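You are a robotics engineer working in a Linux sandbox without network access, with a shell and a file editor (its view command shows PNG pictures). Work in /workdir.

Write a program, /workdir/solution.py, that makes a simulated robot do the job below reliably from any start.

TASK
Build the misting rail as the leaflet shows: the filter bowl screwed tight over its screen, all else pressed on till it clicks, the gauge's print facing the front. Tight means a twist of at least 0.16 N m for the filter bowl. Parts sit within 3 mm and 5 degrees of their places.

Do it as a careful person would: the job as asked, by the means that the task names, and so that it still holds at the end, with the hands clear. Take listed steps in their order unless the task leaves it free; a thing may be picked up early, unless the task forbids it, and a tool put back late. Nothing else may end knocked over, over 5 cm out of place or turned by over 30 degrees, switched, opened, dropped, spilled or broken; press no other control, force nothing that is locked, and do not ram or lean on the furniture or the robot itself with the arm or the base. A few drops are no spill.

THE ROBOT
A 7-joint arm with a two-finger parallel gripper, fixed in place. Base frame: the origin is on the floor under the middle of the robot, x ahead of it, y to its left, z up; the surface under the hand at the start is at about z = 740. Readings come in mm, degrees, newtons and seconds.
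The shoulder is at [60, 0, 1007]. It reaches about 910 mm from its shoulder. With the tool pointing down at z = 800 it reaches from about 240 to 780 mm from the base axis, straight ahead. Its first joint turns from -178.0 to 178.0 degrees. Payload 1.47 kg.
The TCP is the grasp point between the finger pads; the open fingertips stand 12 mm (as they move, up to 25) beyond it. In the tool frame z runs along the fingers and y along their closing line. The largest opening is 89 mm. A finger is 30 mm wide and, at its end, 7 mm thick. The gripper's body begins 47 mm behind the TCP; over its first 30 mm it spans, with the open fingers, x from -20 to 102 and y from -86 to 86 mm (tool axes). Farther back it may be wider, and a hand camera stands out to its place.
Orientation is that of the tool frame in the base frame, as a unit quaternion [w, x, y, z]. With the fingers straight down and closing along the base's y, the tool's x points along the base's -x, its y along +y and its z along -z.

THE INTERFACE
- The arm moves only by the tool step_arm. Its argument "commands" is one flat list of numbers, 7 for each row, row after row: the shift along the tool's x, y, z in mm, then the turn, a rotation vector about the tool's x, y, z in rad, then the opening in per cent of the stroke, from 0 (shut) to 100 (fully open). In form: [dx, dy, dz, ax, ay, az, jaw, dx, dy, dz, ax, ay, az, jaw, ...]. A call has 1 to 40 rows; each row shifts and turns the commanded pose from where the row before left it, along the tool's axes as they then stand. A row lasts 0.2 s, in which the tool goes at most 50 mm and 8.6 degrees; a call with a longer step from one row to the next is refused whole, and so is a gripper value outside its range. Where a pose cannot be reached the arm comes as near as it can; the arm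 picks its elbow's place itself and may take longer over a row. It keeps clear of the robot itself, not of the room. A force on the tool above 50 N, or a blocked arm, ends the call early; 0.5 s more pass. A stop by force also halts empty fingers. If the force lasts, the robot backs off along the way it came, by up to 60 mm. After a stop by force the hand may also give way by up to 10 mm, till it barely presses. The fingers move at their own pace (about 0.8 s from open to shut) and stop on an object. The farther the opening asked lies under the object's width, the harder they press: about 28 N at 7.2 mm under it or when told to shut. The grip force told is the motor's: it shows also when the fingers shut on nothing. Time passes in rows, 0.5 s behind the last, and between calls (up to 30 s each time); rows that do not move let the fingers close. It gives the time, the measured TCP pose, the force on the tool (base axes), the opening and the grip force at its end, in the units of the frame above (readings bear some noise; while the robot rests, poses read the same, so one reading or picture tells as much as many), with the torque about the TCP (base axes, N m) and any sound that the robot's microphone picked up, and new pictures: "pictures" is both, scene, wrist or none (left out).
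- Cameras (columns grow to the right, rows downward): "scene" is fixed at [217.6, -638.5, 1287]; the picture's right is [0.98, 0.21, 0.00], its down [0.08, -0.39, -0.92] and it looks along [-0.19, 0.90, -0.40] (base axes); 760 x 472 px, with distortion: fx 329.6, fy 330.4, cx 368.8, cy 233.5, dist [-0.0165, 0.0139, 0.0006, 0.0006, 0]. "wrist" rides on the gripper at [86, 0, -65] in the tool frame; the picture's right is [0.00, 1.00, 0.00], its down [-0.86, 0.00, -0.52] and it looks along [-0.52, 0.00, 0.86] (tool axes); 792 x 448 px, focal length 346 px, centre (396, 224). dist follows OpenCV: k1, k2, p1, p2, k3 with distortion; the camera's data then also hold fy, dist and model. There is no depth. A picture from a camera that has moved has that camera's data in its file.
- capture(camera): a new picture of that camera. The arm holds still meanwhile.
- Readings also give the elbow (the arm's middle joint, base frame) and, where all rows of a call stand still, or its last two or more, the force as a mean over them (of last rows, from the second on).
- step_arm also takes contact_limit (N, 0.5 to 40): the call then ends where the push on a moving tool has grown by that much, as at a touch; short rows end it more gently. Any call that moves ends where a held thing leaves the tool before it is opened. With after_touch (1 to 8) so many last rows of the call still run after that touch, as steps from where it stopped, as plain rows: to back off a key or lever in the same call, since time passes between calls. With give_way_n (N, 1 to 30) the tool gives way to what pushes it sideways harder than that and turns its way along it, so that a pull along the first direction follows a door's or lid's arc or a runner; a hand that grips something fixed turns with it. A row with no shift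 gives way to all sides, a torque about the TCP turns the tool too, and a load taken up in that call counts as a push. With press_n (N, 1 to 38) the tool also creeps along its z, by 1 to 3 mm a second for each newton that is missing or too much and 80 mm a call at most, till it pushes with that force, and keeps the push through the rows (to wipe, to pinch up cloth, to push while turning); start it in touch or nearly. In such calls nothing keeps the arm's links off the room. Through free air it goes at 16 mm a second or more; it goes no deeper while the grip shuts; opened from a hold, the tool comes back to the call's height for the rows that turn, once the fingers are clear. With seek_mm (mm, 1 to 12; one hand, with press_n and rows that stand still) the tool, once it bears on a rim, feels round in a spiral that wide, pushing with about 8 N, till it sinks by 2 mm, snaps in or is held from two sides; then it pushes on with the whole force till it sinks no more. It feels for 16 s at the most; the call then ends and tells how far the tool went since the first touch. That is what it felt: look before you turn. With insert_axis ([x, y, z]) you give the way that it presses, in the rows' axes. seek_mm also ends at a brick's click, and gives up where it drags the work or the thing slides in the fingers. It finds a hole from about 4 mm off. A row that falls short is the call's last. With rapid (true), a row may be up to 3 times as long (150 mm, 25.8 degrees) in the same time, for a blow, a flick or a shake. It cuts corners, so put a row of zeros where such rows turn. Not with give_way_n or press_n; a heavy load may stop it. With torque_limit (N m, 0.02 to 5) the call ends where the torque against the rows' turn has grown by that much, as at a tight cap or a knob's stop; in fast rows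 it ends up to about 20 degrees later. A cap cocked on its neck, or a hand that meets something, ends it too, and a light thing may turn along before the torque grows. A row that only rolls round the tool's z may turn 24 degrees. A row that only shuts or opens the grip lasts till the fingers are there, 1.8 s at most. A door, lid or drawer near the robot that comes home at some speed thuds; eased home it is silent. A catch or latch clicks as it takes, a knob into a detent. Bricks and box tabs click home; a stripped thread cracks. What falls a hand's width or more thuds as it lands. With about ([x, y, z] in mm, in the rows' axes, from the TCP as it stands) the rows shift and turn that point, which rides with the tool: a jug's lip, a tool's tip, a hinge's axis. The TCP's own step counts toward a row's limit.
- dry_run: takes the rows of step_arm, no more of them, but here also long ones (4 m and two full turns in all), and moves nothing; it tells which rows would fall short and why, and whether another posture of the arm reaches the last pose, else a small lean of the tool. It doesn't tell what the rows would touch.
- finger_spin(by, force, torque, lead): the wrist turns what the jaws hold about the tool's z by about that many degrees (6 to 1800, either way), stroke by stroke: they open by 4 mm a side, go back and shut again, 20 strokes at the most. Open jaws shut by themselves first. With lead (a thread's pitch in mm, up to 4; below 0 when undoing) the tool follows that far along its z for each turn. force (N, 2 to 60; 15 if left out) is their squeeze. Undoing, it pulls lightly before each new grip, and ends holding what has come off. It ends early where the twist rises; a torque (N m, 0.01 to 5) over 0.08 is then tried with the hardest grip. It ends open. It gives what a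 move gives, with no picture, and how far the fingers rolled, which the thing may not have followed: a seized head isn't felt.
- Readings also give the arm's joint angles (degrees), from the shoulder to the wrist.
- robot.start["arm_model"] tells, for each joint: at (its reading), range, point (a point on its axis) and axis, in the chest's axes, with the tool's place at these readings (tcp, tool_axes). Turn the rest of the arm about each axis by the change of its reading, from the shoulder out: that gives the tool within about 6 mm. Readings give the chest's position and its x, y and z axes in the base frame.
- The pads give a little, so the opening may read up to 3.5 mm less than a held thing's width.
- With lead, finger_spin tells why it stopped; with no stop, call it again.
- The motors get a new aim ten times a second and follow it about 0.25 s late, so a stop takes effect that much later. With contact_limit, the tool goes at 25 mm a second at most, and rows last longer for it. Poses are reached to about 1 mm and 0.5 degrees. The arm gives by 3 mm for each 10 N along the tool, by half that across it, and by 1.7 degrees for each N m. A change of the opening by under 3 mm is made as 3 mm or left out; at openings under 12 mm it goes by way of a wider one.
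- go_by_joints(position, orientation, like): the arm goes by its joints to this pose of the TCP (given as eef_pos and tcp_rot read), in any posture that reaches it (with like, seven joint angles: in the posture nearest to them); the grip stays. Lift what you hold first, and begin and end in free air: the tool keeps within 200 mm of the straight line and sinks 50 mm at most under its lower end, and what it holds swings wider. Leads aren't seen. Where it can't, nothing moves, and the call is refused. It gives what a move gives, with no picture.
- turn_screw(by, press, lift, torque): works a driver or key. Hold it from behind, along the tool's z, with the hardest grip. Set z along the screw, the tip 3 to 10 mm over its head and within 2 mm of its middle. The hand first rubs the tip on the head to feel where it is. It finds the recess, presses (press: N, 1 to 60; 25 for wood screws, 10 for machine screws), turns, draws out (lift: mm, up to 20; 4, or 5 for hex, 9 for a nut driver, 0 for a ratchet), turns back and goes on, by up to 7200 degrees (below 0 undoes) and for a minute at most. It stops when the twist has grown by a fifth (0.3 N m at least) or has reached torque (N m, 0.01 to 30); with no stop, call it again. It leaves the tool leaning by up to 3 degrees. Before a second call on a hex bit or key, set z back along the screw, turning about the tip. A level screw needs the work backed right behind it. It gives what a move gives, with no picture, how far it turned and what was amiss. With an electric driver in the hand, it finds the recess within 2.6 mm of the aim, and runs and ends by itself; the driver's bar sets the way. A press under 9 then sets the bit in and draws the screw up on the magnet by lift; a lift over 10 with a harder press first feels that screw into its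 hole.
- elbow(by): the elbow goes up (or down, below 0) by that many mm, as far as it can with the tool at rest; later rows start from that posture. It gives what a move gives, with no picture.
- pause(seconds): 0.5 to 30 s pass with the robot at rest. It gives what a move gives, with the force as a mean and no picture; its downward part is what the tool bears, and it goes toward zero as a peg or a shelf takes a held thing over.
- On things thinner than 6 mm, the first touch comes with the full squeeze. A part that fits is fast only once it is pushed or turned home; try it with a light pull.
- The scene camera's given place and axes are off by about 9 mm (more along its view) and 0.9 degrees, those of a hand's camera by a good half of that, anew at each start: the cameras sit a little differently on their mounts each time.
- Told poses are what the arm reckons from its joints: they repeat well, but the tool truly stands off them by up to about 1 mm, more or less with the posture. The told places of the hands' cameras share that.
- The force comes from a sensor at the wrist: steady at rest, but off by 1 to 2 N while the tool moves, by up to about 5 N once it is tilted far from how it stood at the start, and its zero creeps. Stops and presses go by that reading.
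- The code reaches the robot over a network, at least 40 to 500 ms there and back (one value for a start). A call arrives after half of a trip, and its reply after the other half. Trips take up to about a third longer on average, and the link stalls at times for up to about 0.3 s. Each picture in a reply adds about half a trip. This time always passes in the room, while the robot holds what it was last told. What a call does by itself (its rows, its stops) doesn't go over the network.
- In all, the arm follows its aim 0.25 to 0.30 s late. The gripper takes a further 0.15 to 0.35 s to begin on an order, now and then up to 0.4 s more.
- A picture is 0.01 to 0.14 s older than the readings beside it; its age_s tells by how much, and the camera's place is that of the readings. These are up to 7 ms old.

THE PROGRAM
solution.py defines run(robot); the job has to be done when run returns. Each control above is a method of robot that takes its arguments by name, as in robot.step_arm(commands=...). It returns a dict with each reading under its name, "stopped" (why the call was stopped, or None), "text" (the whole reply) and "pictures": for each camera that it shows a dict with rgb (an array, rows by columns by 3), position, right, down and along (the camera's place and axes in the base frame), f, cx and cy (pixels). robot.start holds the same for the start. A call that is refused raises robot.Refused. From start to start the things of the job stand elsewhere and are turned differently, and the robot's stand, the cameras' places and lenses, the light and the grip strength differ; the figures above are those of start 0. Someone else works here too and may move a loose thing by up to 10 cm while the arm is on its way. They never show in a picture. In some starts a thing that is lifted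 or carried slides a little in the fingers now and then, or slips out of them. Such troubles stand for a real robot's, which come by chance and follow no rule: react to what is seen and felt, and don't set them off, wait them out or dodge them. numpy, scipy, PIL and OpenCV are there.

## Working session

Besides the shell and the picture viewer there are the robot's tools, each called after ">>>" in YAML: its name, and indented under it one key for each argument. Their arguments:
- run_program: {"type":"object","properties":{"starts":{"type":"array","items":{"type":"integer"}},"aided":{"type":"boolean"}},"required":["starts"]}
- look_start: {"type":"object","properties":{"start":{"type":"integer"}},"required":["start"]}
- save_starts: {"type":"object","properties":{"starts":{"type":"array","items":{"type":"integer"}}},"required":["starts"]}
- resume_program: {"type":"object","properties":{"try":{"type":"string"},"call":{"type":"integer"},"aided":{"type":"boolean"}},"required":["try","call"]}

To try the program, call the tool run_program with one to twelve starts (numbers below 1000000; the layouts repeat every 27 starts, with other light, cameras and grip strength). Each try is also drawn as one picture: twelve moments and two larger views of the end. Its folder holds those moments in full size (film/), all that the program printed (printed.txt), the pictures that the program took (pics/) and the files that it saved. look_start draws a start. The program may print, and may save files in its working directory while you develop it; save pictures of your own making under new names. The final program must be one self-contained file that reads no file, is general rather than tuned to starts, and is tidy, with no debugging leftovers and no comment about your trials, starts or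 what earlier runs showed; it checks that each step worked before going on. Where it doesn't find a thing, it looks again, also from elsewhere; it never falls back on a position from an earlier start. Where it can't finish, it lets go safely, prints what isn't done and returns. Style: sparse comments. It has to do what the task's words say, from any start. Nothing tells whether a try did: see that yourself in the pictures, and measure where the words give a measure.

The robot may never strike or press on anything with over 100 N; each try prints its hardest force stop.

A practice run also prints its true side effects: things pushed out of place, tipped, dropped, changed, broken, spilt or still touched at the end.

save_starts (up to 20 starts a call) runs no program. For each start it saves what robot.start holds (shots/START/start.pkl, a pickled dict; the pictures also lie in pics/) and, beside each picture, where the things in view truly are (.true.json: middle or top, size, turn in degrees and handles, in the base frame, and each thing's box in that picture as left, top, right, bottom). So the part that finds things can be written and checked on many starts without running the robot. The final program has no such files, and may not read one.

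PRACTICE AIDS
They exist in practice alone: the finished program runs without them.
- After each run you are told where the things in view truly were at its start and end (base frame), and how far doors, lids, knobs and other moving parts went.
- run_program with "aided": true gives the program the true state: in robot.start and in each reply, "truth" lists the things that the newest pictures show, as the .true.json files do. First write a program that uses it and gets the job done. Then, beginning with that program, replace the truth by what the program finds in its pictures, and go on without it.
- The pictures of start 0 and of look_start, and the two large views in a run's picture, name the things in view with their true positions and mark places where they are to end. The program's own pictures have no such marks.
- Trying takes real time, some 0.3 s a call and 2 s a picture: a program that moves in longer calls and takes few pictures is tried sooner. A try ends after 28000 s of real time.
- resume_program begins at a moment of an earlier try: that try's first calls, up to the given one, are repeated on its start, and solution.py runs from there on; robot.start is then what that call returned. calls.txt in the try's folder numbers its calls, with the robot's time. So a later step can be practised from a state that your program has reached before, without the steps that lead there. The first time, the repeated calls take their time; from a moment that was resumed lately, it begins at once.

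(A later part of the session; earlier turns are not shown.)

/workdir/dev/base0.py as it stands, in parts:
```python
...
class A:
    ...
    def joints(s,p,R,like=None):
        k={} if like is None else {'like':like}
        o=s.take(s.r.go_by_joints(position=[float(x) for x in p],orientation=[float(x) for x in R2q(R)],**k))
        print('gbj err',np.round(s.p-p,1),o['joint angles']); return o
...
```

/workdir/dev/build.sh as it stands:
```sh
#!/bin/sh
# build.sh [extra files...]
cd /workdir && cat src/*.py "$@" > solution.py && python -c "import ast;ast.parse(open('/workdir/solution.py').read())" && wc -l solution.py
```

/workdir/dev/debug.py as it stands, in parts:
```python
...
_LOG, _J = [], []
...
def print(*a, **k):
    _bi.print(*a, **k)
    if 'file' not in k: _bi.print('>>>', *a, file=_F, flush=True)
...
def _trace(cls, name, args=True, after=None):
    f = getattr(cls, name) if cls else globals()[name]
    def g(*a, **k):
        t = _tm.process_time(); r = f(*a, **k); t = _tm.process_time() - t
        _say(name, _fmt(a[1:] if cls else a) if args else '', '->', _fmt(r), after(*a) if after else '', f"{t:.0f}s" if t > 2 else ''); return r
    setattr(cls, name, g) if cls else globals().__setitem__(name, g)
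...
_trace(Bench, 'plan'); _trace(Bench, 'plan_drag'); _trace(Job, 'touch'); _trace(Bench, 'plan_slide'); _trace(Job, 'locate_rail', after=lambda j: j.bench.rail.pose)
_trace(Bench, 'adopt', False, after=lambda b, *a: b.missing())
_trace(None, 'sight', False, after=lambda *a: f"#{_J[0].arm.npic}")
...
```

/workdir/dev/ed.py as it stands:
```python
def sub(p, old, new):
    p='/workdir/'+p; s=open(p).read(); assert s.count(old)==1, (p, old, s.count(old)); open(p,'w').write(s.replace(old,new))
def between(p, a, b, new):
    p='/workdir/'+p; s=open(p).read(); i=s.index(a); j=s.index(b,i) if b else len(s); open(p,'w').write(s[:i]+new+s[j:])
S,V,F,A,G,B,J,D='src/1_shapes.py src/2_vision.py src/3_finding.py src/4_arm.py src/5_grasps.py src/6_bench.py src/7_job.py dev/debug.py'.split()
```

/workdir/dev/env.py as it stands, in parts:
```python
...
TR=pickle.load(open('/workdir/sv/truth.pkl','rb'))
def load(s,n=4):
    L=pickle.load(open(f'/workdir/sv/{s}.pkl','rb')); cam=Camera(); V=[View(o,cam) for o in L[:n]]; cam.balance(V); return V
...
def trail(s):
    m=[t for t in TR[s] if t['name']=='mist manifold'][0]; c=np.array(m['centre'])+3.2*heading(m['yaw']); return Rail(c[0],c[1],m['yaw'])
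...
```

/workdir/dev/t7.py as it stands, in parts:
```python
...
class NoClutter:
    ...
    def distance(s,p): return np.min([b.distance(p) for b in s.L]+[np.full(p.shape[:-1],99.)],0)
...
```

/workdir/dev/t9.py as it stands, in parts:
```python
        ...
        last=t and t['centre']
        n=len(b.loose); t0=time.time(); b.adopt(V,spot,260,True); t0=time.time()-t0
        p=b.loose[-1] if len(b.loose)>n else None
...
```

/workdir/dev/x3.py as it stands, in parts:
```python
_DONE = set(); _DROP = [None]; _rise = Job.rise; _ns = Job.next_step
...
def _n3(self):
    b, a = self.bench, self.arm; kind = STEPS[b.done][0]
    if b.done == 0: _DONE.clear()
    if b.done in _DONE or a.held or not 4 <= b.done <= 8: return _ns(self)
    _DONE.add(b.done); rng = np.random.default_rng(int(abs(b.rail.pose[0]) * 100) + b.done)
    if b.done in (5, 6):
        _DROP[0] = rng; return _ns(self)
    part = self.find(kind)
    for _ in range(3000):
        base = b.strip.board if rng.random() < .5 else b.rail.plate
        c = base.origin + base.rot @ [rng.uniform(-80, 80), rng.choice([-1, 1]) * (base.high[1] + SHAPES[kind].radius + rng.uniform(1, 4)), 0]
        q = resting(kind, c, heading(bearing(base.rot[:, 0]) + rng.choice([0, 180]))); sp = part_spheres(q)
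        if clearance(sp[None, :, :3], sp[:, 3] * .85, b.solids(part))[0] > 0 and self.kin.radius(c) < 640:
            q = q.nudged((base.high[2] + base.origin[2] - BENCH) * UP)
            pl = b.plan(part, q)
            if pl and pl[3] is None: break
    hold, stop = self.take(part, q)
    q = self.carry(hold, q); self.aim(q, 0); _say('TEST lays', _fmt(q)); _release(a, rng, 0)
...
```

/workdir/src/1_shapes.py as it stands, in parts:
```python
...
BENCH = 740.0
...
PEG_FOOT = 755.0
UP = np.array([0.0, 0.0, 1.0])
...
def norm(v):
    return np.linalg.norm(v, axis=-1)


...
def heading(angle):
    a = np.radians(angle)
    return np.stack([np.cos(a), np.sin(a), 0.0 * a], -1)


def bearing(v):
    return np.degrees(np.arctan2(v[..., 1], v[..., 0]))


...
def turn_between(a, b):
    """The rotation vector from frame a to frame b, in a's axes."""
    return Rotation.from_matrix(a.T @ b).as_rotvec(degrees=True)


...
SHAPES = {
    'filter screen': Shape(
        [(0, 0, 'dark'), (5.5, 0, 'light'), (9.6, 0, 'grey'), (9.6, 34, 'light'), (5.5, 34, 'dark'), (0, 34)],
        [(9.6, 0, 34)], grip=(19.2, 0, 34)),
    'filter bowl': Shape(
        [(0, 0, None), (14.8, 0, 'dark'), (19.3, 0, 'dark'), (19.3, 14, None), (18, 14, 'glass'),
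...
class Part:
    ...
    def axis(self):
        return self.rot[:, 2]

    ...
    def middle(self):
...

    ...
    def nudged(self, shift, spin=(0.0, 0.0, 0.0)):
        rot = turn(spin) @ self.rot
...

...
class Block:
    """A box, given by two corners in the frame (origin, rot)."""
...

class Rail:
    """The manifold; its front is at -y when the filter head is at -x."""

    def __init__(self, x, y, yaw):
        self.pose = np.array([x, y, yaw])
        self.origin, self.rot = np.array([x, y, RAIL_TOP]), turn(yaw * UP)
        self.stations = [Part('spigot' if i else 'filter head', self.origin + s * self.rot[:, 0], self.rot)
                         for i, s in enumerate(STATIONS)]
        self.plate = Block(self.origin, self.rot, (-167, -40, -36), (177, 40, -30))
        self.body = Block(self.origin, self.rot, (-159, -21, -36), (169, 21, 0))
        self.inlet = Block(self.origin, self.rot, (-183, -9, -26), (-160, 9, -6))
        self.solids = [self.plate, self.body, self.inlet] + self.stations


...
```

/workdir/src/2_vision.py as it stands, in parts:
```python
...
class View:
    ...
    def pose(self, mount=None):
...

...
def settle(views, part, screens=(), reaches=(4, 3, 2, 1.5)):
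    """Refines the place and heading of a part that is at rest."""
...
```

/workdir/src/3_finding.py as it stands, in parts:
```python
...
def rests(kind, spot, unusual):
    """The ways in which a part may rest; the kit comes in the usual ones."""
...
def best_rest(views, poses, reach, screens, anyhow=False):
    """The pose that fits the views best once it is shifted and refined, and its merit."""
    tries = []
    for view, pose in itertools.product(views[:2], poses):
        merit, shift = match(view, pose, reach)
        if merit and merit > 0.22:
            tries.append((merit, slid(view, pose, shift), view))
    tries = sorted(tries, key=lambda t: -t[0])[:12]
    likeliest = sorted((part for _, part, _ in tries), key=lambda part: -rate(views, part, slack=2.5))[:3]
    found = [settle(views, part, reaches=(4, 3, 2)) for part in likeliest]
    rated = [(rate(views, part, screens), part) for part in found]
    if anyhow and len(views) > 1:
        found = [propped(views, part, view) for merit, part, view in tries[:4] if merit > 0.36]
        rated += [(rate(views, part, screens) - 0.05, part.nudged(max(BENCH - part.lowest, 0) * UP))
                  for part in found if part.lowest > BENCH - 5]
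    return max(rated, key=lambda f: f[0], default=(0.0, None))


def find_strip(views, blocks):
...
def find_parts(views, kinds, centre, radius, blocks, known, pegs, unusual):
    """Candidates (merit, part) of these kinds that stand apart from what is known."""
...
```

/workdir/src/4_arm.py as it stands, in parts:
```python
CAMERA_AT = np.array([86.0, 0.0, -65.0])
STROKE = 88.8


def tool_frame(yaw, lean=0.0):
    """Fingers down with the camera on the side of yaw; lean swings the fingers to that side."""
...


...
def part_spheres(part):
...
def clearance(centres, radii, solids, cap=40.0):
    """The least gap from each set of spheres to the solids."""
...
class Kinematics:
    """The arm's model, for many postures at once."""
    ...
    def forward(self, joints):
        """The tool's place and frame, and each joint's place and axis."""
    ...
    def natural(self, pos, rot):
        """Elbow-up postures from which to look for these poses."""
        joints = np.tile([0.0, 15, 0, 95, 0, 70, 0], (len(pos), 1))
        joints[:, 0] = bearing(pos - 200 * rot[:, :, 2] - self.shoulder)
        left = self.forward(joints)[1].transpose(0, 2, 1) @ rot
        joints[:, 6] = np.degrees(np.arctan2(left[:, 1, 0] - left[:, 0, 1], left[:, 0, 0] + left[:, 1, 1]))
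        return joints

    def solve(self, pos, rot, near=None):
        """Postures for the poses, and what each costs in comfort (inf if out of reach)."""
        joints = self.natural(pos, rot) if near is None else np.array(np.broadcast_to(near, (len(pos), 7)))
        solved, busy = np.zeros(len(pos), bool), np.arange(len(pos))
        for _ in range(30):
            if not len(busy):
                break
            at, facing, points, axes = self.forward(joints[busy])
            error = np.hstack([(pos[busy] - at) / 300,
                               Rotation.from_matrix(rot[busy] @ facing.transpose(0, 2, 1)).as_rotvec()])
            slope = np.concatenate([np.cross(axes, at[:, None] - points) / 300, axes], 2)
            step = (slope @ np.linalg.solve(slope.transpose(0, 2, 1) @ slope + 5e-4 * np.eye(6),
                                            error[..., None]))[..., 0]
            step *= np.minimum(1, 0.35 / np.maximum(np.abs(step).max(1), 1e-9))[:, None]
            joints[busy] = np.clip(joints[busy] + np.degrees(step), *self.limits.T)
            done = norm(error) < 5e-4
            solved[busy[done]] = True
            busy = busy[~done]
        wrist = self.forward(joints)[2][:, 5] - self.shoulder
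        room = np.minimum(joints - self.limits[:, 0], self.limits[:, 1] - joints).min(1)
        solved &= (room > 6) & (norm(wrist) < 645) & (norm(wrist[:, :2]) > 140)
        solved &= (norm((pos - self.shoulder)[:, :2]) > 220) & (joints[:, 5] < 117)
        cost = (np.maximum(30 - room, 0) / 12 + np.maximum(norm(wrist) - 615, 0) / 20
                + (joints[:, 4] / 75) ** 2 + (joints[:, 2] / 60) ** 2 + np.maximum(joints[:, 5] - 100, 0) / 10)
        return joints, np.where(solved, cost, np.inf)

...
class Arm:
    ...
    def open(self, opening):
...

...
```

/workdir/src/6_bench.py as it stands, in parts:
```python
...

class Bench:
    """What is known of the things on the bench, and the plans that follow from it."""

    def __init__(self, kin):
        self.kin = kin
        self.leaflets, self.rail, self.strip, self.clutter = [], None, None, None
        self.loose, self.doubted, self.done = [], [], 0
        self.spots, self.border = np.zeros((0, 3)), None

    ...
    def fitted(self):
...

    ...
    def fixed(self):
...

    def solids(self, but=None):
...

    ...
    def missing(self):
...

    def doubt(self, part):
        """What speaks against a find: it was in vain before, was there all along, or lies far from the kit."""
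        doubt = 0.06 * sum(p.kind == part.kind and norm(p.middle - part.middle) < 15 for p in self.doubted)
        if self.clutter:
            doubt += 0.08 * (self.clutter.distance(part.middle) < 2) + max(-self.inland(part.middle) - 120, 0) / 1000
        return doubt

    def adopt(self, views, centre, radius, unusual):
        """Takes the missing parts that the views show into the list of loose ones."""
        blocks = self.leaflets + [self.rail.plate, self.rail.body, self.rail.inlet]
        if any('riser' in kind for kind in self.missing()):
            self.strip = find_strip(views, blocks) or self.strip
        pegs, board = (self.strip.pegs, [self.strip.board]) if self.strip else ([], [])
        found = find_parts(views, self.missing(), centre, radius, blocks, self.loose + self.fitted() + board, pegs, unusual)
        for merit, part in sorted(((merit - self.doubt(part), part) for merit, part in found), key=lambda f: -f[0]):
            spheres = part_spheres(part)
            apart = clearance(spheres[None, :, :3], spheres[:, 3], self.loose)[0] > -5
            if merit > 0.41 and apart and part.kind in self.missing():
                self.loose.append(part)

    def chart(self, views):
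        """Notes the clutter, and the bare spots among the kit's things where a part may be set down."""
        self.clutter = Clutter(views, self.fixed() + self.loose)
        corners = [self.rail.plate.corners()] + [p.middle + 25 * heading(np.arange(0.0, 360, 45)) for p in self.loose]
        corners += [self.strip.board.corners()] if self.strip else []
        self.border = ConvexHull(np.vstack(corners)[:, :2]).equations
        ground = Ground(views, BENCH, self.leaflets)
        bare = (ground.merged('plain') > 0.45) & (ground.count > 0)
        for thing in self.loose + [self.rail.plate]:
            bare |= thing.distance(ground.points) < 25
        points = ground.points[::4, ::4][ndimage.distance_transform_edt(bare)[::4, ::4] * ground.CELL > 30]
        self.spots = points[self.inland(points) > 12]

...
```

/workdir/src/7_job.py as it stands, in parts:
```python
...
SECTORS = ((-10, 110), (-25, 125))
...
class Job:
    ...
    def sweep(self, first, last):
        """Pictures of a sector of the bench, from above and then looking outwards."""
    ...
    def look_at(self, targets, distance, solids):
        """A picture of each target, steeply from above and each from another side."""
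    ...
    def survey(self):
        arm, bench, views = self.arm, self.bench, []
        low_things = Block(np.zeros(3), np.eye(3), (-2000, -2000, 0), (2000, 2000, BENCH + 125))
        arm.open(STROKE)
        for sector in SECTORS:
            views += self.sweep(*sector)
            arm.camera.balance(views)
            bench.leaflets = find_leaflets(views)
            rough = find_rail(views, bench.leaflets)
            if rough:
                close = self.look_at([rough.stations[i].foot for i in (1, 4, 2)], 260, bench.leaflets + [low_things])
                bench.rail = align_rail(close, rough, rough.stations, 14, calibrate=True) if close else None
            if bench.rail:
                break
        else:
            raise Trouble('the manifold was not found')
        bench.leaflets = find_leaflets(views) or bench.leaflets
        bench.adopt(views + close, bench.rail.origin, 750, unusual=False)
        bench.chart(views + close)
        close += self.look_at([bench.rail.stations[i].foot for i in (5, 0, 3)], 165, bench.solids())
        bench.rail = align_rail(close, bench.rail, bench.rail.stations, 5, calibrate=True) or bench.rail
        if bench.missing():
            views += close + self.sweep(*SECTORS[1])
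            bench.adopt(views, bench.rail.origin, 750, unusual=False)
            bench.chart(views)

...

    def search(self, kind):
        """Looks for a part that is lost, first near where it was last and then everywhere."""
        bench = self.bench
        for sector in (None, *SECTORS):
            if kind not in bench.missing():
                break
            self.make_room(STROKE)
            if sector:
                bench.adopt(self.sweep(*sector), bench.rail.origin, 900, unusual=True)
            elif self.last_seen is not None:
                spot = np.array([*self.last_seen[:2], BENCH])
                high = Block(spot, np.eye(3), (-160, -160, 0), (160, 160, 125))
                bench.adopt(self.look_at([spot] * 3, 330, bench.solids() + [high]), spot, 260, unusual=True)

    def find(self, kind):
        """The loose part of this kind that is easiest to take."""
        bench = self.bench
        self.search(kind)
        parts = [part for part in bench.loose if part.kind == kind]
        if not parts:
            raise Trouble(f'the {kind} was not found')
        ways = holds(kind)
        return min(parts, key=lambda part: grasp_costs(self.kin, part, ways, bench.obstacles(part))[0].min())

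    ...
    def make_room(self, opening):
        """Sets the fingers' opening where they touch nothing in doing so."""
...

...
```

```bash
cd /workdir && cat > /tmp/t.py <<'EOF'
exec(open('/workdir/dev/env.py').read())
import re
st=pickle.load(open('/workdir/shots/0/start.pkl','rb')); kin=Kinematics(st)
J=[];R=[]
for d in sorted(glob.glob('/workdir/runs/0[23][1-9]_start*')):
    try: J+=[e['joint angles'] for e in pickle.load(open(d+'/L.pkl','rb'))]
    except Exception: continue
    for m in re.finditer(r'refusal go_by_joints (.*?) \[(.*?)\] \[(.*?)\]',open(d+'/log.txt').read()):
        R.append((m[1][:30],np.array(m[2].split(),float),np.array(m[3].split(),float)))
J=np.array(J); E=kin.forward(J)[2][:,3]
k=np.flatnonzero((J[:,0]>100)&(J[:,1]>0)); print(np.c_[J[k],E[k]][np.argsort(-J[k,0])][:25].round(0))
print(len(R),{r[0] for r in R})
G=np.array([r[2] for r in R]); S=np.array([r[1] for r in R])
print('goal j1>100:',(G[:,0]>100).sum()); k=np.flatnonzero(G[:,0]<=100)[::3][:30]; print(np.c_[S[k],G[k]].round(0))
EOF
python /tmp/t.py
```

```text
[[ 110.   37.  -13.  141.    6.  -55.    8.   -4.  206. 1212.]
 [ 110.   39.   -6.   89.  -28.   63.  -60.  -11.  214. 1202.]
 [ 109.   39.   -5.   90.  -29.   63.  -59.   -9.  214. 1202.]
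 [ 108.   15.  -14.  142.  -11.   -6.   17.   33.  124. 1276.]
 [ 108.   33.   -1.  120.  -83.   93.  153.   -2.  193. 1225.]
 [ 107.   50.   30.   74.   -7.   86.   35.  -41.  235. 1160.]
 [ 107.   30.  -16.  138.    0.  -62.    8.   17.  187. 1235.]
 [ 107.   50.    1.   89.  -74.  105.  142.  -17.  247. 1155.]
 [ 107.   48.    4.   75.  -60.  109.  133.  -17.  240. 1165.]
 [ 107.   35.  -13.  149.    2.  -63.    9.   11.  204. 1218.]
 [ 107.   68.   93.   59.  -72.  103.  -26.  -68.  244. 1119.]
 [ 107.   48.    4.   75.  -60.  109.  134.  -16.  241. 1165.]
 [ 106.   47.    4.   77.  -61.  108.  134.  -13.  238. 1170.]
 [ 106.   50.    3.   90.  -74.  105.  142.  -13.  247. 1156.]
 [ 105.   55.   -3.   58.  -13.   92.  -30.   -5.  263. 1130.]
 [ 105.   55.   -3.   59.  -13.   92.  -30.   -5.  263. 1131.]
 [ 104.   55.   -3.   59.  -13.   92.  -30.   -5.  263. 1131.]
 [ 104.   38.   -1.   89.    1.   53.   23.    6.  215. 1206.]
 [ 104.   38.   -1.   88.    1.   54.   23.    6.  215. 1206.]
 [ 103.   30.  -12.  138.    0.  -62.    6.   28.  187. 1236.]
 [ 102.   55.   -0.   61.  -45.  125.  138.    3.  265. 1130.]
 [ 102.   10.    5.  103.   -1.   67. -103.   34.  100. 1286.]
 [ 102.   44.   55.   68.  -35.   84.   91.  -28.  212. 1196.]
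 [ 102.   52.   52.   86.  -43.   64.   72.  -31.  237. 1163.]
 [ 100.   23.    0.   86.   -0.   72.   10.   31.  159. 1257.]]
129 {'it found no way there; nothing'}
goal j1>100: 43
[[  50.   34.   -1.   86.  -13.   86.  -25.   70.  -11.    1.  147.  -17.  -17.   14.]
 [  64.   17.   -9.  130.  -62.   69.  144.   44.    7.  -18.  142.  -66.   17.  -81.]
 [  12.    8.    4.  117.   14.   63.   53.  -20.   43.   15.   71.   55.  105. -120.]
 [  -8.   29.    8.  108.   35.   50.   66.  -22.   42.   14.   90.   47.   80. -132.]
 [  -7.    1.   -4.  144.   15.   39.  150.  -38.   20.   24.   95.   78.   98. -113.]
 [   1.    8.    3.  135.   21.   43.   58.  -25.  -23.    6.  145.   79.   84. -122.]
 [ -29.   25.   15.  119.   44.   23.   93.  -42.   21.   48.  140.    3.  -34.  -19.]
 [ -16.   24.    9.  114.   35.   52.   58.  -31.   36.   13.  101.   49.   77. -135.]
 [  40.   29.    4.  108.   14.   32.  130.   29.   21.   15.  111.   66.   86. -132.]
 [ -21.   10.    5.  134.   25.   35.   84.    4.    5.   19.  136.   -3.  -36.    0.]
 [  -7.   -4.    0.  154.   30.   23.  105.   60.   22.  -44.  146.    5.  -56.   14.]
 [  -8.    8.    4.  136.   25.   36.   81.   43.   25.  -31.  140.    4.  -55.   11.]
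 [  12.   20.   -6.  121.  -18.   31. -114.   19.   14.  -24.  125.   -1.  -32.    6.]
 [  -2.    3.   -3.  146.  -33.   19. -149.   90.   26.  -75.  156.    2.  -55.   26.]
 [ -18.   18.   -1.  120.    4.   58.    9.  -33.   11.   15.  112.   72.   86. -123.]
 [   6.   17.   -4.  124.  -20.   43.  -71.   13.   -1.   17.  143.  -16.  -37.   11.]
 [  11.    3.   -1.  143.  -27.   34.  -80.   -3.   14.   22.  152.   -6.  -60.   -4.]
 [  54.   39.   -2.   90.  -17.   47. -101.   60.   46.  -16.   67.  -56.  102.  116.]
 [   9.    2.    1.  149.   19.   16.  142.    9.    9.    7.  158.    8.  -63.   -3.]
 [   1.   12.    4.  134.   23.   25.  116.  -33.   30.   44.  148.   -6.  -63.  -20.]
 [  -4.   14.   -3.  126.  -12.   45.   33.  -37.   33.   26.   77.   72.  102. -107.]
 [  -3.   17.   -4.  122.  -16.   50.  -52.   64.    8.  -43.  145.    8.  -46.    2.]
 [  40.   30.    4.  107.   14.   33.  130.   82.    7.  -18.  150.  -16.  -52.    9.]
 [  14.    2.   11.  149.  -18.   15. -147.   52.    5.  -14.  131. -106.   54.  137.]
 [  60.   29.   -5.  106.  -33.   56.  -58.   80.   31.  -16.  109.  -58.   66.  134.]
 [  36.    1.   -2.  134.  -28.   65.  -40.   55.   17.  -10.  138.  -78.   59.  150.]
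 [  13.    2.   -3.  149.   17.   16.  146.   16.   10.   -3.  156.    3.  -62.   -0.]
 [   0.   12.    5.  133.   22.   26.  117.  -41.   12.   50.  153.   -9.  -55.   -6.]
 [  37.   30.   -2.  102.  -19.   73.  -32.   -6.   -9.   15.  159.  -12.  -31.    9.]]
```

View /workdir/start0/pics/000_scene.png

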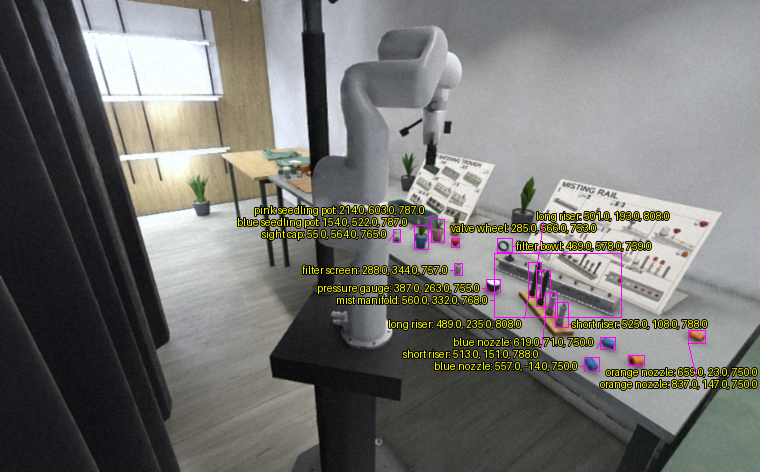

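```bash
cd /workdir && (python dev/t7.py 8 19 2 5 > /tmp/o1.txt 2>&1 & python - > /tmp/o2.txt 2>&1 <<'EOF'
exec(open('/workdir/dev/env.py').read())
for s in range(27):
    b=[bearing(np.array(t['centre'])-[60,0,0]) for t in TR[s] if t['name'] in SHAPES]; r=trail(s)
    print(s,int(max(b)),int(max(bearing(p.foot-[60,0,0]) for p in r.stations)),end=' | ')
EOF
wait); cat /tmp/o1.txt /tmp/o2.txt
cat > /tmp/e.py <<'EOF'
exec(open('/workdir/dev/ed.py').read())
sub(A,"STROKE = 88.8\n","STROKE = 88.8\n# How far the first joint may turn towards the mast behind the arm.\nMAST = 104.0\n")
sub(A,"        joints[:, 0] = bearing(pos - 200 * rot[:, :, 2] - self.shoulder)\n","""        around = bearing(pos - 200 * rot[:, :, 2] - self.shoulder)
        joints[:, 0], joints[:, 2] = np.minimum(around, MAST), np.maximum(around - MAST, 0)
""")
sub(A,"""axes], 2)
""","""axes], 2)
            slope[joints[busy, 0] >= MAST, 0] = 0
""")
sub(A,"""*self.limits.T)
""","""*self.limits.T)
            joints[:, 0] = np.minimum(joints[:, 0], MAST)
""")
sub(F,'''    found = [settle(views, part, reaches=(4, 3, 2)) for part in likeliest]
''','''    likeliest += [part.nudged(0.0, 180 * UP) for part in likeliest[:1] if abs(part.axis[2]) < 0.1]
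    found = [settle(views, part, reaches=(4, 3, 2)) for part in likeliest]
''')
between(B,"    def adopt(","    def chart(",'''    def candidates(self, views, centre, radius, unusual=False):
        """Pairs of a merit and a missing part that the views may show, the best first."""
        blocks = self.leaflets + [self.rail.plate, self.rail.body, self.rail.inlet]
        strip = find_strip(views, blocks) if any('riser' in kind for kind in self.missing()) else None
        if strip and (not self.strip or max(self.strip.board.distance(np.array(strip.pegs))) > 0):
            self.strip = strip
        pegs, board = (self.strip.pegs, [self.strip.board]) if self.strip else ([], [])
        known = self.loose + self.fitted() + board
        found = find_parts(views, self.missing(), centre, radius, blocks, known, pegs, unusual)
        found = sorted(((merit - self.doubt(part), part) for merit, part in found), key=lambda f: -f[0])
        return [(merit, part) for i, (merit, part) in enumerate(found) if self.wants(part)
                and not any(alike(part, better) for _, better in found[:i])]

    def wants(self, part):
        spheres = part_spheres(part)
        return part.kind in self.missing() and clearance(spheres[None, :, :3], spheres[:, 3], self.loose)[0] > -5

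    def adopt(self, candidates):
        for merit, part in candidates:
            if merit > 0.41 and self.wants(part):
                self.loose.append(part)

''')
sub(B,"sum(p.kind == part.kind and norm(p.middle - part.middle) < 15 for p in self.doubted)","sum(alike(part, other) for other in self.doubted)")
sub(B,"class Bench:",'''def alike(part, other):
    return part.kind == other.kind and norm(part.middle - other.middle) < 15


class Bench:''')
sub(J,"bench.adopt(views + close, bench.rail.origin, 750, unusual=False)","bench.adopt(bench.candidates(views + close, bench.rail.origin, 750))")
sub(J,"bench.adopt(views, bench.rail.origin, 750, unusual=False)","bench.adopt(bench.candidates(views, bench.rail.origin, 750))")
between(J,"    def search(self, kind):","    def find(self, kind):",'''    def examine(self, part, merit):
        """A closer look at what may be a lost part; gives its merit and its pose."""
        bench, height = self.bench, max(SHAPES[kind].length for kind in self.bench.missing()) + PEG_FOOT - BENCH
        spot = np.array([*part.middle[:2], BENCH])
        views = self.look_at([part.middle] * 3, 140 + height, bench.solids() + [column(spot, 100, height)])
        if len(views) < 2:
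            return merit, part
        poses = [part, *rests(part.kind, spot, unusual=True)]
        return best_rest(views, poses, 20, bench.fixed() + bench.loose, anyhow=True)

    def search(self, kind):
        """Looks for a part that is lost, first near where it was last and then everywhere."""
        bench = self.bench
        for sector in (None, *SECTORS):
            if kind not in bench.missing() or (sector is None and self.last_seen is None):
                continue
            self.make_room(STROKE)
            if sector:
                views, centre, radius = self.sweep(*sector), bench.rail.origin, 900
            else:
                centre, radius = np.array([*self.last_seen[:2], BENCH]), 260
                views = self.look_at([centre] * 3, 330, bench.solids() + [column(centre, 160, 125)])
            for merit, part in bench.candidates(views, centre, radius, unusual=True)[:4]:
                if merit > 0.3 and bench.wants(part):
                    bench.adopt([self.examine(part, merit)])
                    if bench.wants(part):
                        bench.doubted.append(part)

''')
sub(J,"        low_things = Block(np.zeros(3), np.eye(3), (-2000, -2000, 0), (2000, 2000, BENCH + 125))\n","        low_things = column(BENCH * UP, 2000, 125)\n")
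sub(S,"class Rail:",'''def column(foot, half_width, height):
    return Block(foot, np.eye(3), (-half_width, -half_width, 0), (half_width, half_width, height))


class Rail:''')
sub(D,"_trace(Bench, 'adopt', False, after=lambda b, *a: b.missing())","_trace(Bench, 'adopt', False, after=lambda b, *a: b.missing()); _trace(Job, 'examine', after=lambda *a: f'#{_J[0].arm.npic}')")
for t in ('dev/t8.py','dev/t9.py'): sub(t,"b.adopt(V,spot,260,True)","b.adopt(b.candidates(V,spot,260,True))")
EOF
python /tmp/e.py && python dev/t7.py 8 19 2 5
```

```text
8 13s filter@633 90>lie 60>up 0 | short @419 -15 | orange@543 60 | orange@784 -60>lie 90 | blue n@615 75 | blue n@692 75
19 15s valve @798 30 | short @427 -15 | orange@443 75 | orange@407 75 | blue n@464 90 | blue n@317 75
2 16s short @486 -15 | orange@618 75 | orange@658 75 | blue n@539 75 | blue n@676 75
5 22s filter@847 30 | filter@738 120>lie 60>up 0 | short @454 15 | short @479 15 | long r@537 -15 | long r@507 30 | orange@579 105>lie 75 | orange@498 75 | blue n@620 75 | blue n@365 75
0 68 46 | 1 56 36 | 2 97 79 | 3 103 91 | 4 70 52 | 5 42 29 | 6 44 31 | 7 44 24 | 8 101 84 | 9 44 23 | 10 38 20 | 11 51 28 | 12 55 37 | 13 49 19 | 14 35 23 | 15 38 21 | 16 47 29 | 17 69 35 | 18 51 34 | 19 90 37 | 20 54 34 | 21 52 39 | 22 45 37 | 23 48 17 | 24 51 29 | 25 45 28 | 26 45 18 | 8 13s filter@633 90>lie -30>up 0 | short @419 -15 | orange@543 60 | orange@784 -60>lie 75 | blue n@615 75 | blue n@692 60
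19 15s valve @798 30 | short @427 -15 | orange@443 75 | orange@407 75 | blue n@464 90 | blue n@317 75
2 15s short @486 -15 | orange@618 75 | orange@658 75 | blue n@539 75 | blue n@676 60
5 20s filter@847 30 | filter@738 120>lie 60>up 0 | short @454 15 | short @479 15 | long r@537 -15 | long r@507 30 | orange@579 105>lie 75 | orange@498 75 | blue n@620 75 | blue n@365 75
```

```bash
cd /workdir && cat > /tmp/e.py <<'EOF'
exec(open('/workdir/dev/ed.py').read())
sub(J,'''        return best_rest(views, poses, 20, bench.fixed() + bench.loose, anyhow=True)
''','''        merit, seen = best_rest(views, poses, 20, bench.fixed() + bench.loose, anyhow=True)
        return merit - bench.doubt(part) / 2, seen
''')
EOF
python /tmp/e.py; python - <<'EOF'
exec(open('/workdir/dev/env.py').read())
st=pickle.load(open('/workdir/shots/0/start.pkl','rb')); kin=Kinematics(st)
for first,last in SECTORS:
    stops = [(yaw, 490, 1190, 31) for yaw in np.arange(first, last + 1, 30.0)][-2:]+[(yaw, 560, 1250, 56) for yaw in np.arange(last - 8, first - 1, -16.0)][:2]
    for yaw,radius,height,lean in stops:
        rot = tool_frame(yaw, lean); pos = [*kin.shoulder[:2], height] + radius * heading(yaw) - rot @ CAMERA_AT
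        j,c=kin.solve(pos[None],rot[None]); p,r=kin.forward(j)[:2]; print(yaw,j[0].round(),c,norm(p[0]-pos).round(1),norm(turn_between(r[0],rot)).round(1))
EOF
sed -i 's/if b.done == 0: _DONE.clear()/if b.done == 0: _DONE.clear(); _DROP[0] = None/; s/    if b.done in _DONE or a.held or not 4 <= b.done <= 8: return _ns(self)/    if b.done in _DONE or a.held or b.missing() or not 4 <= b.done <= 9: return _ns(self)/; s/if b.done in (5, 6):/if b.done in (5, 6, 9):/' dev/x3.py
cat >> dev/x3.py <<'EOF'
_n4 = Job.next_step
def _n5(self):
    b = self.bench
    if b.done == 5 and any('short' in p.kind and p.axis[2] < .9 for p in b.loose): _DONE.add(5)
    return _n4(self)
Job.next_step = _n5
EOF
dev/build.sh dev/debug.py dev/x3.py
```

```text
80.0 [ 80. -28.  -0. 136.  -0.  42.   0.] [0.] 0.0 0.0
110.0 [104. -28.   5. 136.   4.  42.  -3.] [0.01] 0.0 0.0
102.0 [102. -14.   0. 131.  -0.   7.   0.] [0.] 0.0 0.0
86.0 [ 86. -14.   0. 131.  -0.   7.   0.] [0.] 0.0 0.0
95.0 [ 95. -28.  -0. 136.  -0.  42.   0.] [0.] 0.0 0.0
125.0 [104. -30.  18. 135.  15.  43. -11.] [0.13] 0.0 0.0
117.0 [104. -15.  14. 131.  14.   7. -10.] [0.08] 0.0 0.0
101.0 [101. -14.   0. 131.  -0.   7.   0.] [0.] 0.0 0.0
2233 solution.py
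```

>>> run_program:
  starts: [0,4,8,18]
  aided: true

```text
start 0: the program ran to its end; ended at 1870 s after 890 calls; force stops 0; side effects: none; picture: runs/036_start0/film.png
truly, at the start (base frame, mm): mist manifold middle [560.0, 332.0, 768.0], turned -37.0 degrees; filter screen middle [288.0, 344.0, 757.0], turned -18.0 degrees; filter bowl middle [469.0, 578.0, 759.0], turned 60.0 degrees; valve wheel middle [285.0, 566.0, 753.0], turned -153.0 degrees; pressure gauge middle [387.0, 263.0, 755.0], turned 53.0 degrees; long riser middle [489.0, 235.0, 808.0], turned -74.0 degrees; blue nozzle middle [619.0, 71.0, 750.0], turned 152.0 degrees; short riser middle [525.0, 108.0, 788.0], turned -74.0 degrees; orange nozzle middle [659.0, 23.0, 750.0], turned 17.0 degrees; short riser middle [513.0, 151.0, 788.0], turned -74.0 degrees; orange nozzle middle [837.0, 147.0, 750.0], turned 123.0 degrees; long riser middle [501.0, 193.0, 808.0], turned -74.0 degrees; blue nozzle middle [557.0, -14.0, 750.0], turned -85.0 degrees; blue seedling pot middle [154.0, 522.0, 787.0], turned 54.0 degrees; pink seedling pot middle [214.0, 603.0, 787.0], turned 36.0 degrees; sight cap middle [55.0, 564.0, 765.0], turned -45.0 degrees
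truly, at the end (base frame, mm): mist manifold middle [559.0, 331.0, 768.0], turned -36.0 degrees; filter screen middle [453.0, 409.0, 801.0], turned -24.0 degrees; filter bowl middle [453.0, 409.0, 804.0], turned -118.0 degrees; valve wheel middle [497.0, 377.0, 789.0], turned -150.0 degrees; pressure gauge middle [542.0, 344.0, 791.0], turned -37.0 degrees; long riser middle [582.0, 314.0, 830.0], turned -75.0 degrees; blue nozzle middle [582.0, 315.0, 885.0], turned -138.0 degrees; short riser middle [650.0, 265.0, 810.0], turned 69.0 degrees; orange nozzle middle [650.0, 265.0, 845.0], turned -53.0 degrees; short riser middle [616.0, 290.0, 810.0], turned -82.0 degrees; orange nozzle middle [616.0, 290.0, 845.0], turned -90.0 degrees; long riser middle [683.0, 240.0, 830.0], turned 111.0 degrees; blue nozzle middle [683.0, 240.0, 885.0], turned -100.0 degrees
Setback: TEST dropped the short riser.
Setback: the short riser had to be dragged clear.
Setback: TEST dropped the long riser.
Setback: TEST dropped the long riser.
Setback: the long riser had to be dragged clear.
Setback: TEST dropped the orange nozzle.
Setback: TEST dropped the orange nozzle.
The misting rail is built.

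start 4: the program ran to its end; ended at 1264 s after 575 calls; force stops 0; side effects: none; picture: runs/036_start4/film.png
truly, at the start (base frame, mm): mist manifold middle [469.0, 287.0, 768.0], turned 134.0 degrees; filter screen middle [227.0, 351.0, 757.0], turned -110.0 degrees; filter bowl middle [433.0, 543.0, 767.0], turned -83.0 degrees; valve wheel middle [250.0, 547.0, 753.0], turned 166.0 degrees; pressure gauge middle [223.0, 271.0, 755.0], turned -104.0 degrees; long riser middle [362.0, 196.0, 808.0], turned -29.0 degrees; blue nozzle middle [617.0, 276.0, 750.0], turned -27.0 degrees; short riser middle [477.0, 131.0, 788.0], turned -29.0 degrees; orange nozzle middle [594.0, 52.0, 750.0], turned -14.0 degrees; short riser middle [438.0, 153.0, 788.0], turned -29.0 degrees; orange nozzle middle [332.0, 139.0, 750.0], turned -16.0 degrees; long riser middle [400.0, 174.0, 808.0], turned -29.0 degrees; blue nozzle middle [539.0, 85.0, 750.0], turned -153.0 degrees; peg strip middle [419.0, 164.0, 753.0], turned -29.0 degrees
truly, at the end (base frame, mm): mist manifold middle [469.0, 287.0, 768.0], turned 134.0 degrees; filter screen middle [560.0, 192.0, 801.0], turned -158.0 degrees; filter bowl middle [561.0, 192.0, 804.0], turned -112.0 degrees; valve wheel middle [523.0, 232.0, 789.0], turned 171.0 degrees; pressure gauge middle [484.0, 271.0, 791.0], turned 135.0 degrees; long riser middle [449.0, 307.0, 830.0], turned -30.0 degrees; blue nozzle middle [617.0, 276.0, 750.0], turned -27.0 degrees; short riser middle [420.0, 337.0, 810.0], turned 159.0 degrees; orange nozzle middle [594.0, 52.0, 750.0], turned -14.0 degrees; short riser middle [391.0, 367.0, 810.0], turned -50.0 degrees; orange nozzle middle [332.0, 139.0,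 750.0], turned -16.0 degrees; long riser middle [352.0, 164.0, 748.0], turned -120.0 degrees; blue nozzle middle [539.0, 85.0, 750.0], turned -153.0 degrees; peg strip middle [419.0, 164.0, 753.0], turned -30.0 degrees
Setback: the short riser cannot be brought to its place.
Setback: TEST dropped the short riser.
Setback: TEST dropped the long riser.
Setback: TEST dropped the long riser.
Setback: the long riser has moved.
Setback: the long riser has moved.
Setback: the long riser has moved.
Setback: the long riser has moved.
Setback: the long riser has moved.
Setback: the long riser has moved.
Setback: the long riser has moved.
Setback: the long riser is not where it was seen.
Setback: the long riser is not where it was seen.
Not fitted: long riser, orange nozzle, orange nozzle, blue nozzle, blue nozzle

start 8: the program ran to its end; ended at 1774 s after 811 calls; force stops 0; side effects: none; picture: runs/036_start8/film.png
truly, at the start (base frame, mm): mist manifold middle [271.0, 536.0, 768.0], turned 177.0 degrees; filter screen middle [-46.0, 526.0, 757.0], turned -94.0 degrees; filter bowl middle [-9.0, 656.0, 759.0], turned 101.0 degrees; valve wheel middle [87.0, 637.0, 753.0], turned 78.0 degrees; pressure gauge middle [-12.0, 388.0, 755.0], turned 14.0 degrees; long riser middle [179.0, 371.0, 808.0], turned -4.0 degrees; blue nozzle middle [482.0, 433.0, 750.0], turned -97.0 degrees; short riser middle [311.0, 362.0, 788.0], turned -4.0 degrees; orange nozzle middle [524.0, 617.0, 750.0], turned -156.0 degrees; short riser middle [267.0, 365.0, 788.0], turned -4.0 degrees; orange nozzle middle [469.0, 374.0, 750.0], turned 78.0 degrees; long riser middle [223.0, 368.0, 808.0], turned -4.0 degrees; blue nozzle middle [544.0, 478.0, 750.0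], turned -108.0 degrees; peg strip middle [245.0, 366.0, 753.0], turned -4.0 degrees; blue seedling pot middle [-210.0, 428.0, 787.0], turned 99.0 degrees; pink seedling pot middle [-225.0, 528.0, 787.0], turned 81.0 degrees
truly, at the end (base frame, mm): mist manifold middle [271.0, 536.0, 768.0], turned 176.0 degrees; filter screen middle [403.0, 528.0, 801.0], turned -136.0 degrees; filter bowl middle [403.0, 528.0, 804.0], turned -112.0 degrees; valve wheel middle [348.0, 531.0, 789.0], turned 75.0 degrees; pressure gauge middle [293.0, 535.0, 791.0], turned 177.0 degrees; long riser middle [243.0, 538.0, 830.0], turned -17.0 degrees; blue nozzle middle [243.0, 538.0, 885.0], turned -34.0 degrees; short riser middle [160.0, 543.0, 810.0], turned 109.0 degrees; orange nozzle middle [201.0, 540.0, 845.0], turned -70.0 degrees; short riser middle [201.0, 540.0, 810.0], turned 3.0 degrees; orange nozzle middle [160.0, 543.0, 845.0], turned -20.0 degrees; long riser middle [118.0, 546.0, 830.0], turned -53.0 degrees; blue nozzle middle [118.0, 546.0, 885.0], turned 167.0 degrees; peg strip middle [245.0, 366.0, 753.0], turned -4.0 degrees
Setback: TEST dropped the short riser.
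Setback: the short riser had to be dragged clear.
Setback: the short riser had to be dragged clear.
Setback: the short riser had to be dragged clear.
Setback: TEST dropped the long riser.
Setback: TEST dropped the long riser.
Setback: TEST dropped the orange nozzle.
Setback: TEST dropped the orange nozzle.
The misting rail is built.

start 18: the program ran to its end; ended at 739 s after 299 calls; force stops 0; side effects: none; picture: runs/036_start18/film.png
truly, at the start (base frame, mm): mist manifold middle [622.0, 249.0, 768.0], turned -85.0 degrees; filter screen middle [583.0, 540.0, 757.0], turned -96.0 degrees; filter bowl middle [559.0, 477.0, 759.0], turned -47.0 degrees; valve wheel middle [434.0, 476.0, 753.0], turned -29.0 degrees; pressure gauge middle [447.0, 334.0, 755.0], turned 137.0 degrees; long riser middle [419.0, 255.0, 808.0], turned -87.0 degrees; blue nozzle middle [423.0, -10.0, 750.0], turned -170.0 degrees; short riser middle [426.0, 123.0, 788.0], turned -87.0 degrees; orange nozzle middle [530.0, 8.0, 750.0], turned -64.0 degrees; short riser middle [423.0, 167.0, 788.0], turned -87.0 degrees; orange nozzle middle [341.0, 143.0, 750.0], turned -89.0 degrees; long riser middle [421.0, 211.0, 808.0], turned -87.0 degrees; blue nozzle middle [469.0, 39.0, 750.0], turned 112.0 degrees; pale slat middle [573.0, -395.0, 747.0], turned 1.0 degrees; peg strip middle [422.0, 189.0, 753.0], turned -87.0 degrees; pale slat middle [573.0, -445.0, 747.0], turned -1.0 degrees
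truly, at the end (base frame, mm): mist manifold middle [622.0, 249.0, 768.0], turned -85.0 degrees; filter screen middle [610.0, 380.0, 801.0], turned -113.0 degrees; filter bowl middle [611.0, 381.0, 804.0], turned 143.0 degrees; valve wheel middle [615.0, 326.0, 789.0], turned -45.0 degrees; pressure gauge middle [620.0, 271.0, 791.0], turned -86.0 degrees; long riser middle [419.0, 255.0, 808.0], turned -87.0 degrees; blue nozzle middle [423.0, -10.0, 750.0], turned -170.0 degrees; short riser middle [454.0, 252.0, 748.0], turned -176.0 degrees; orange nozzle middle [530.0, 8.0, 750.0], turned -64.0 degrees; short riser middle [628.0, 179.0, 810.0], turned -102.0 degrees; orange nozzle middle [341.0, 143.0, 750.0], turned -89.0 degrees; long riser middle [421.0, 211.0, 808.0], turned -87.0 degrees; blue nozzle middle [469.0, 39.0, 750.0], turned 112.0 degrees
Setback: TEST dropped the short riser.
Setback: there is no way to take the short riser.
Setback: there is no way to take the short riser.
Setback: there is no way to take the short riser.
Setback: there is no way to take the short riser.
Setback: there is no way to take the short riser.
Setback: there is no way to take the short riser.
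Setback: there is no way to take the short riser.
Setback: there is no way to take the short riser.
Setback: there is no way to take the short riser.
Setback: there is no way to take the short riser.
Not fitted: short riser, long riser, long riser, orange nozzle, orange nozzle, blue nozzle, blue nozzle
```

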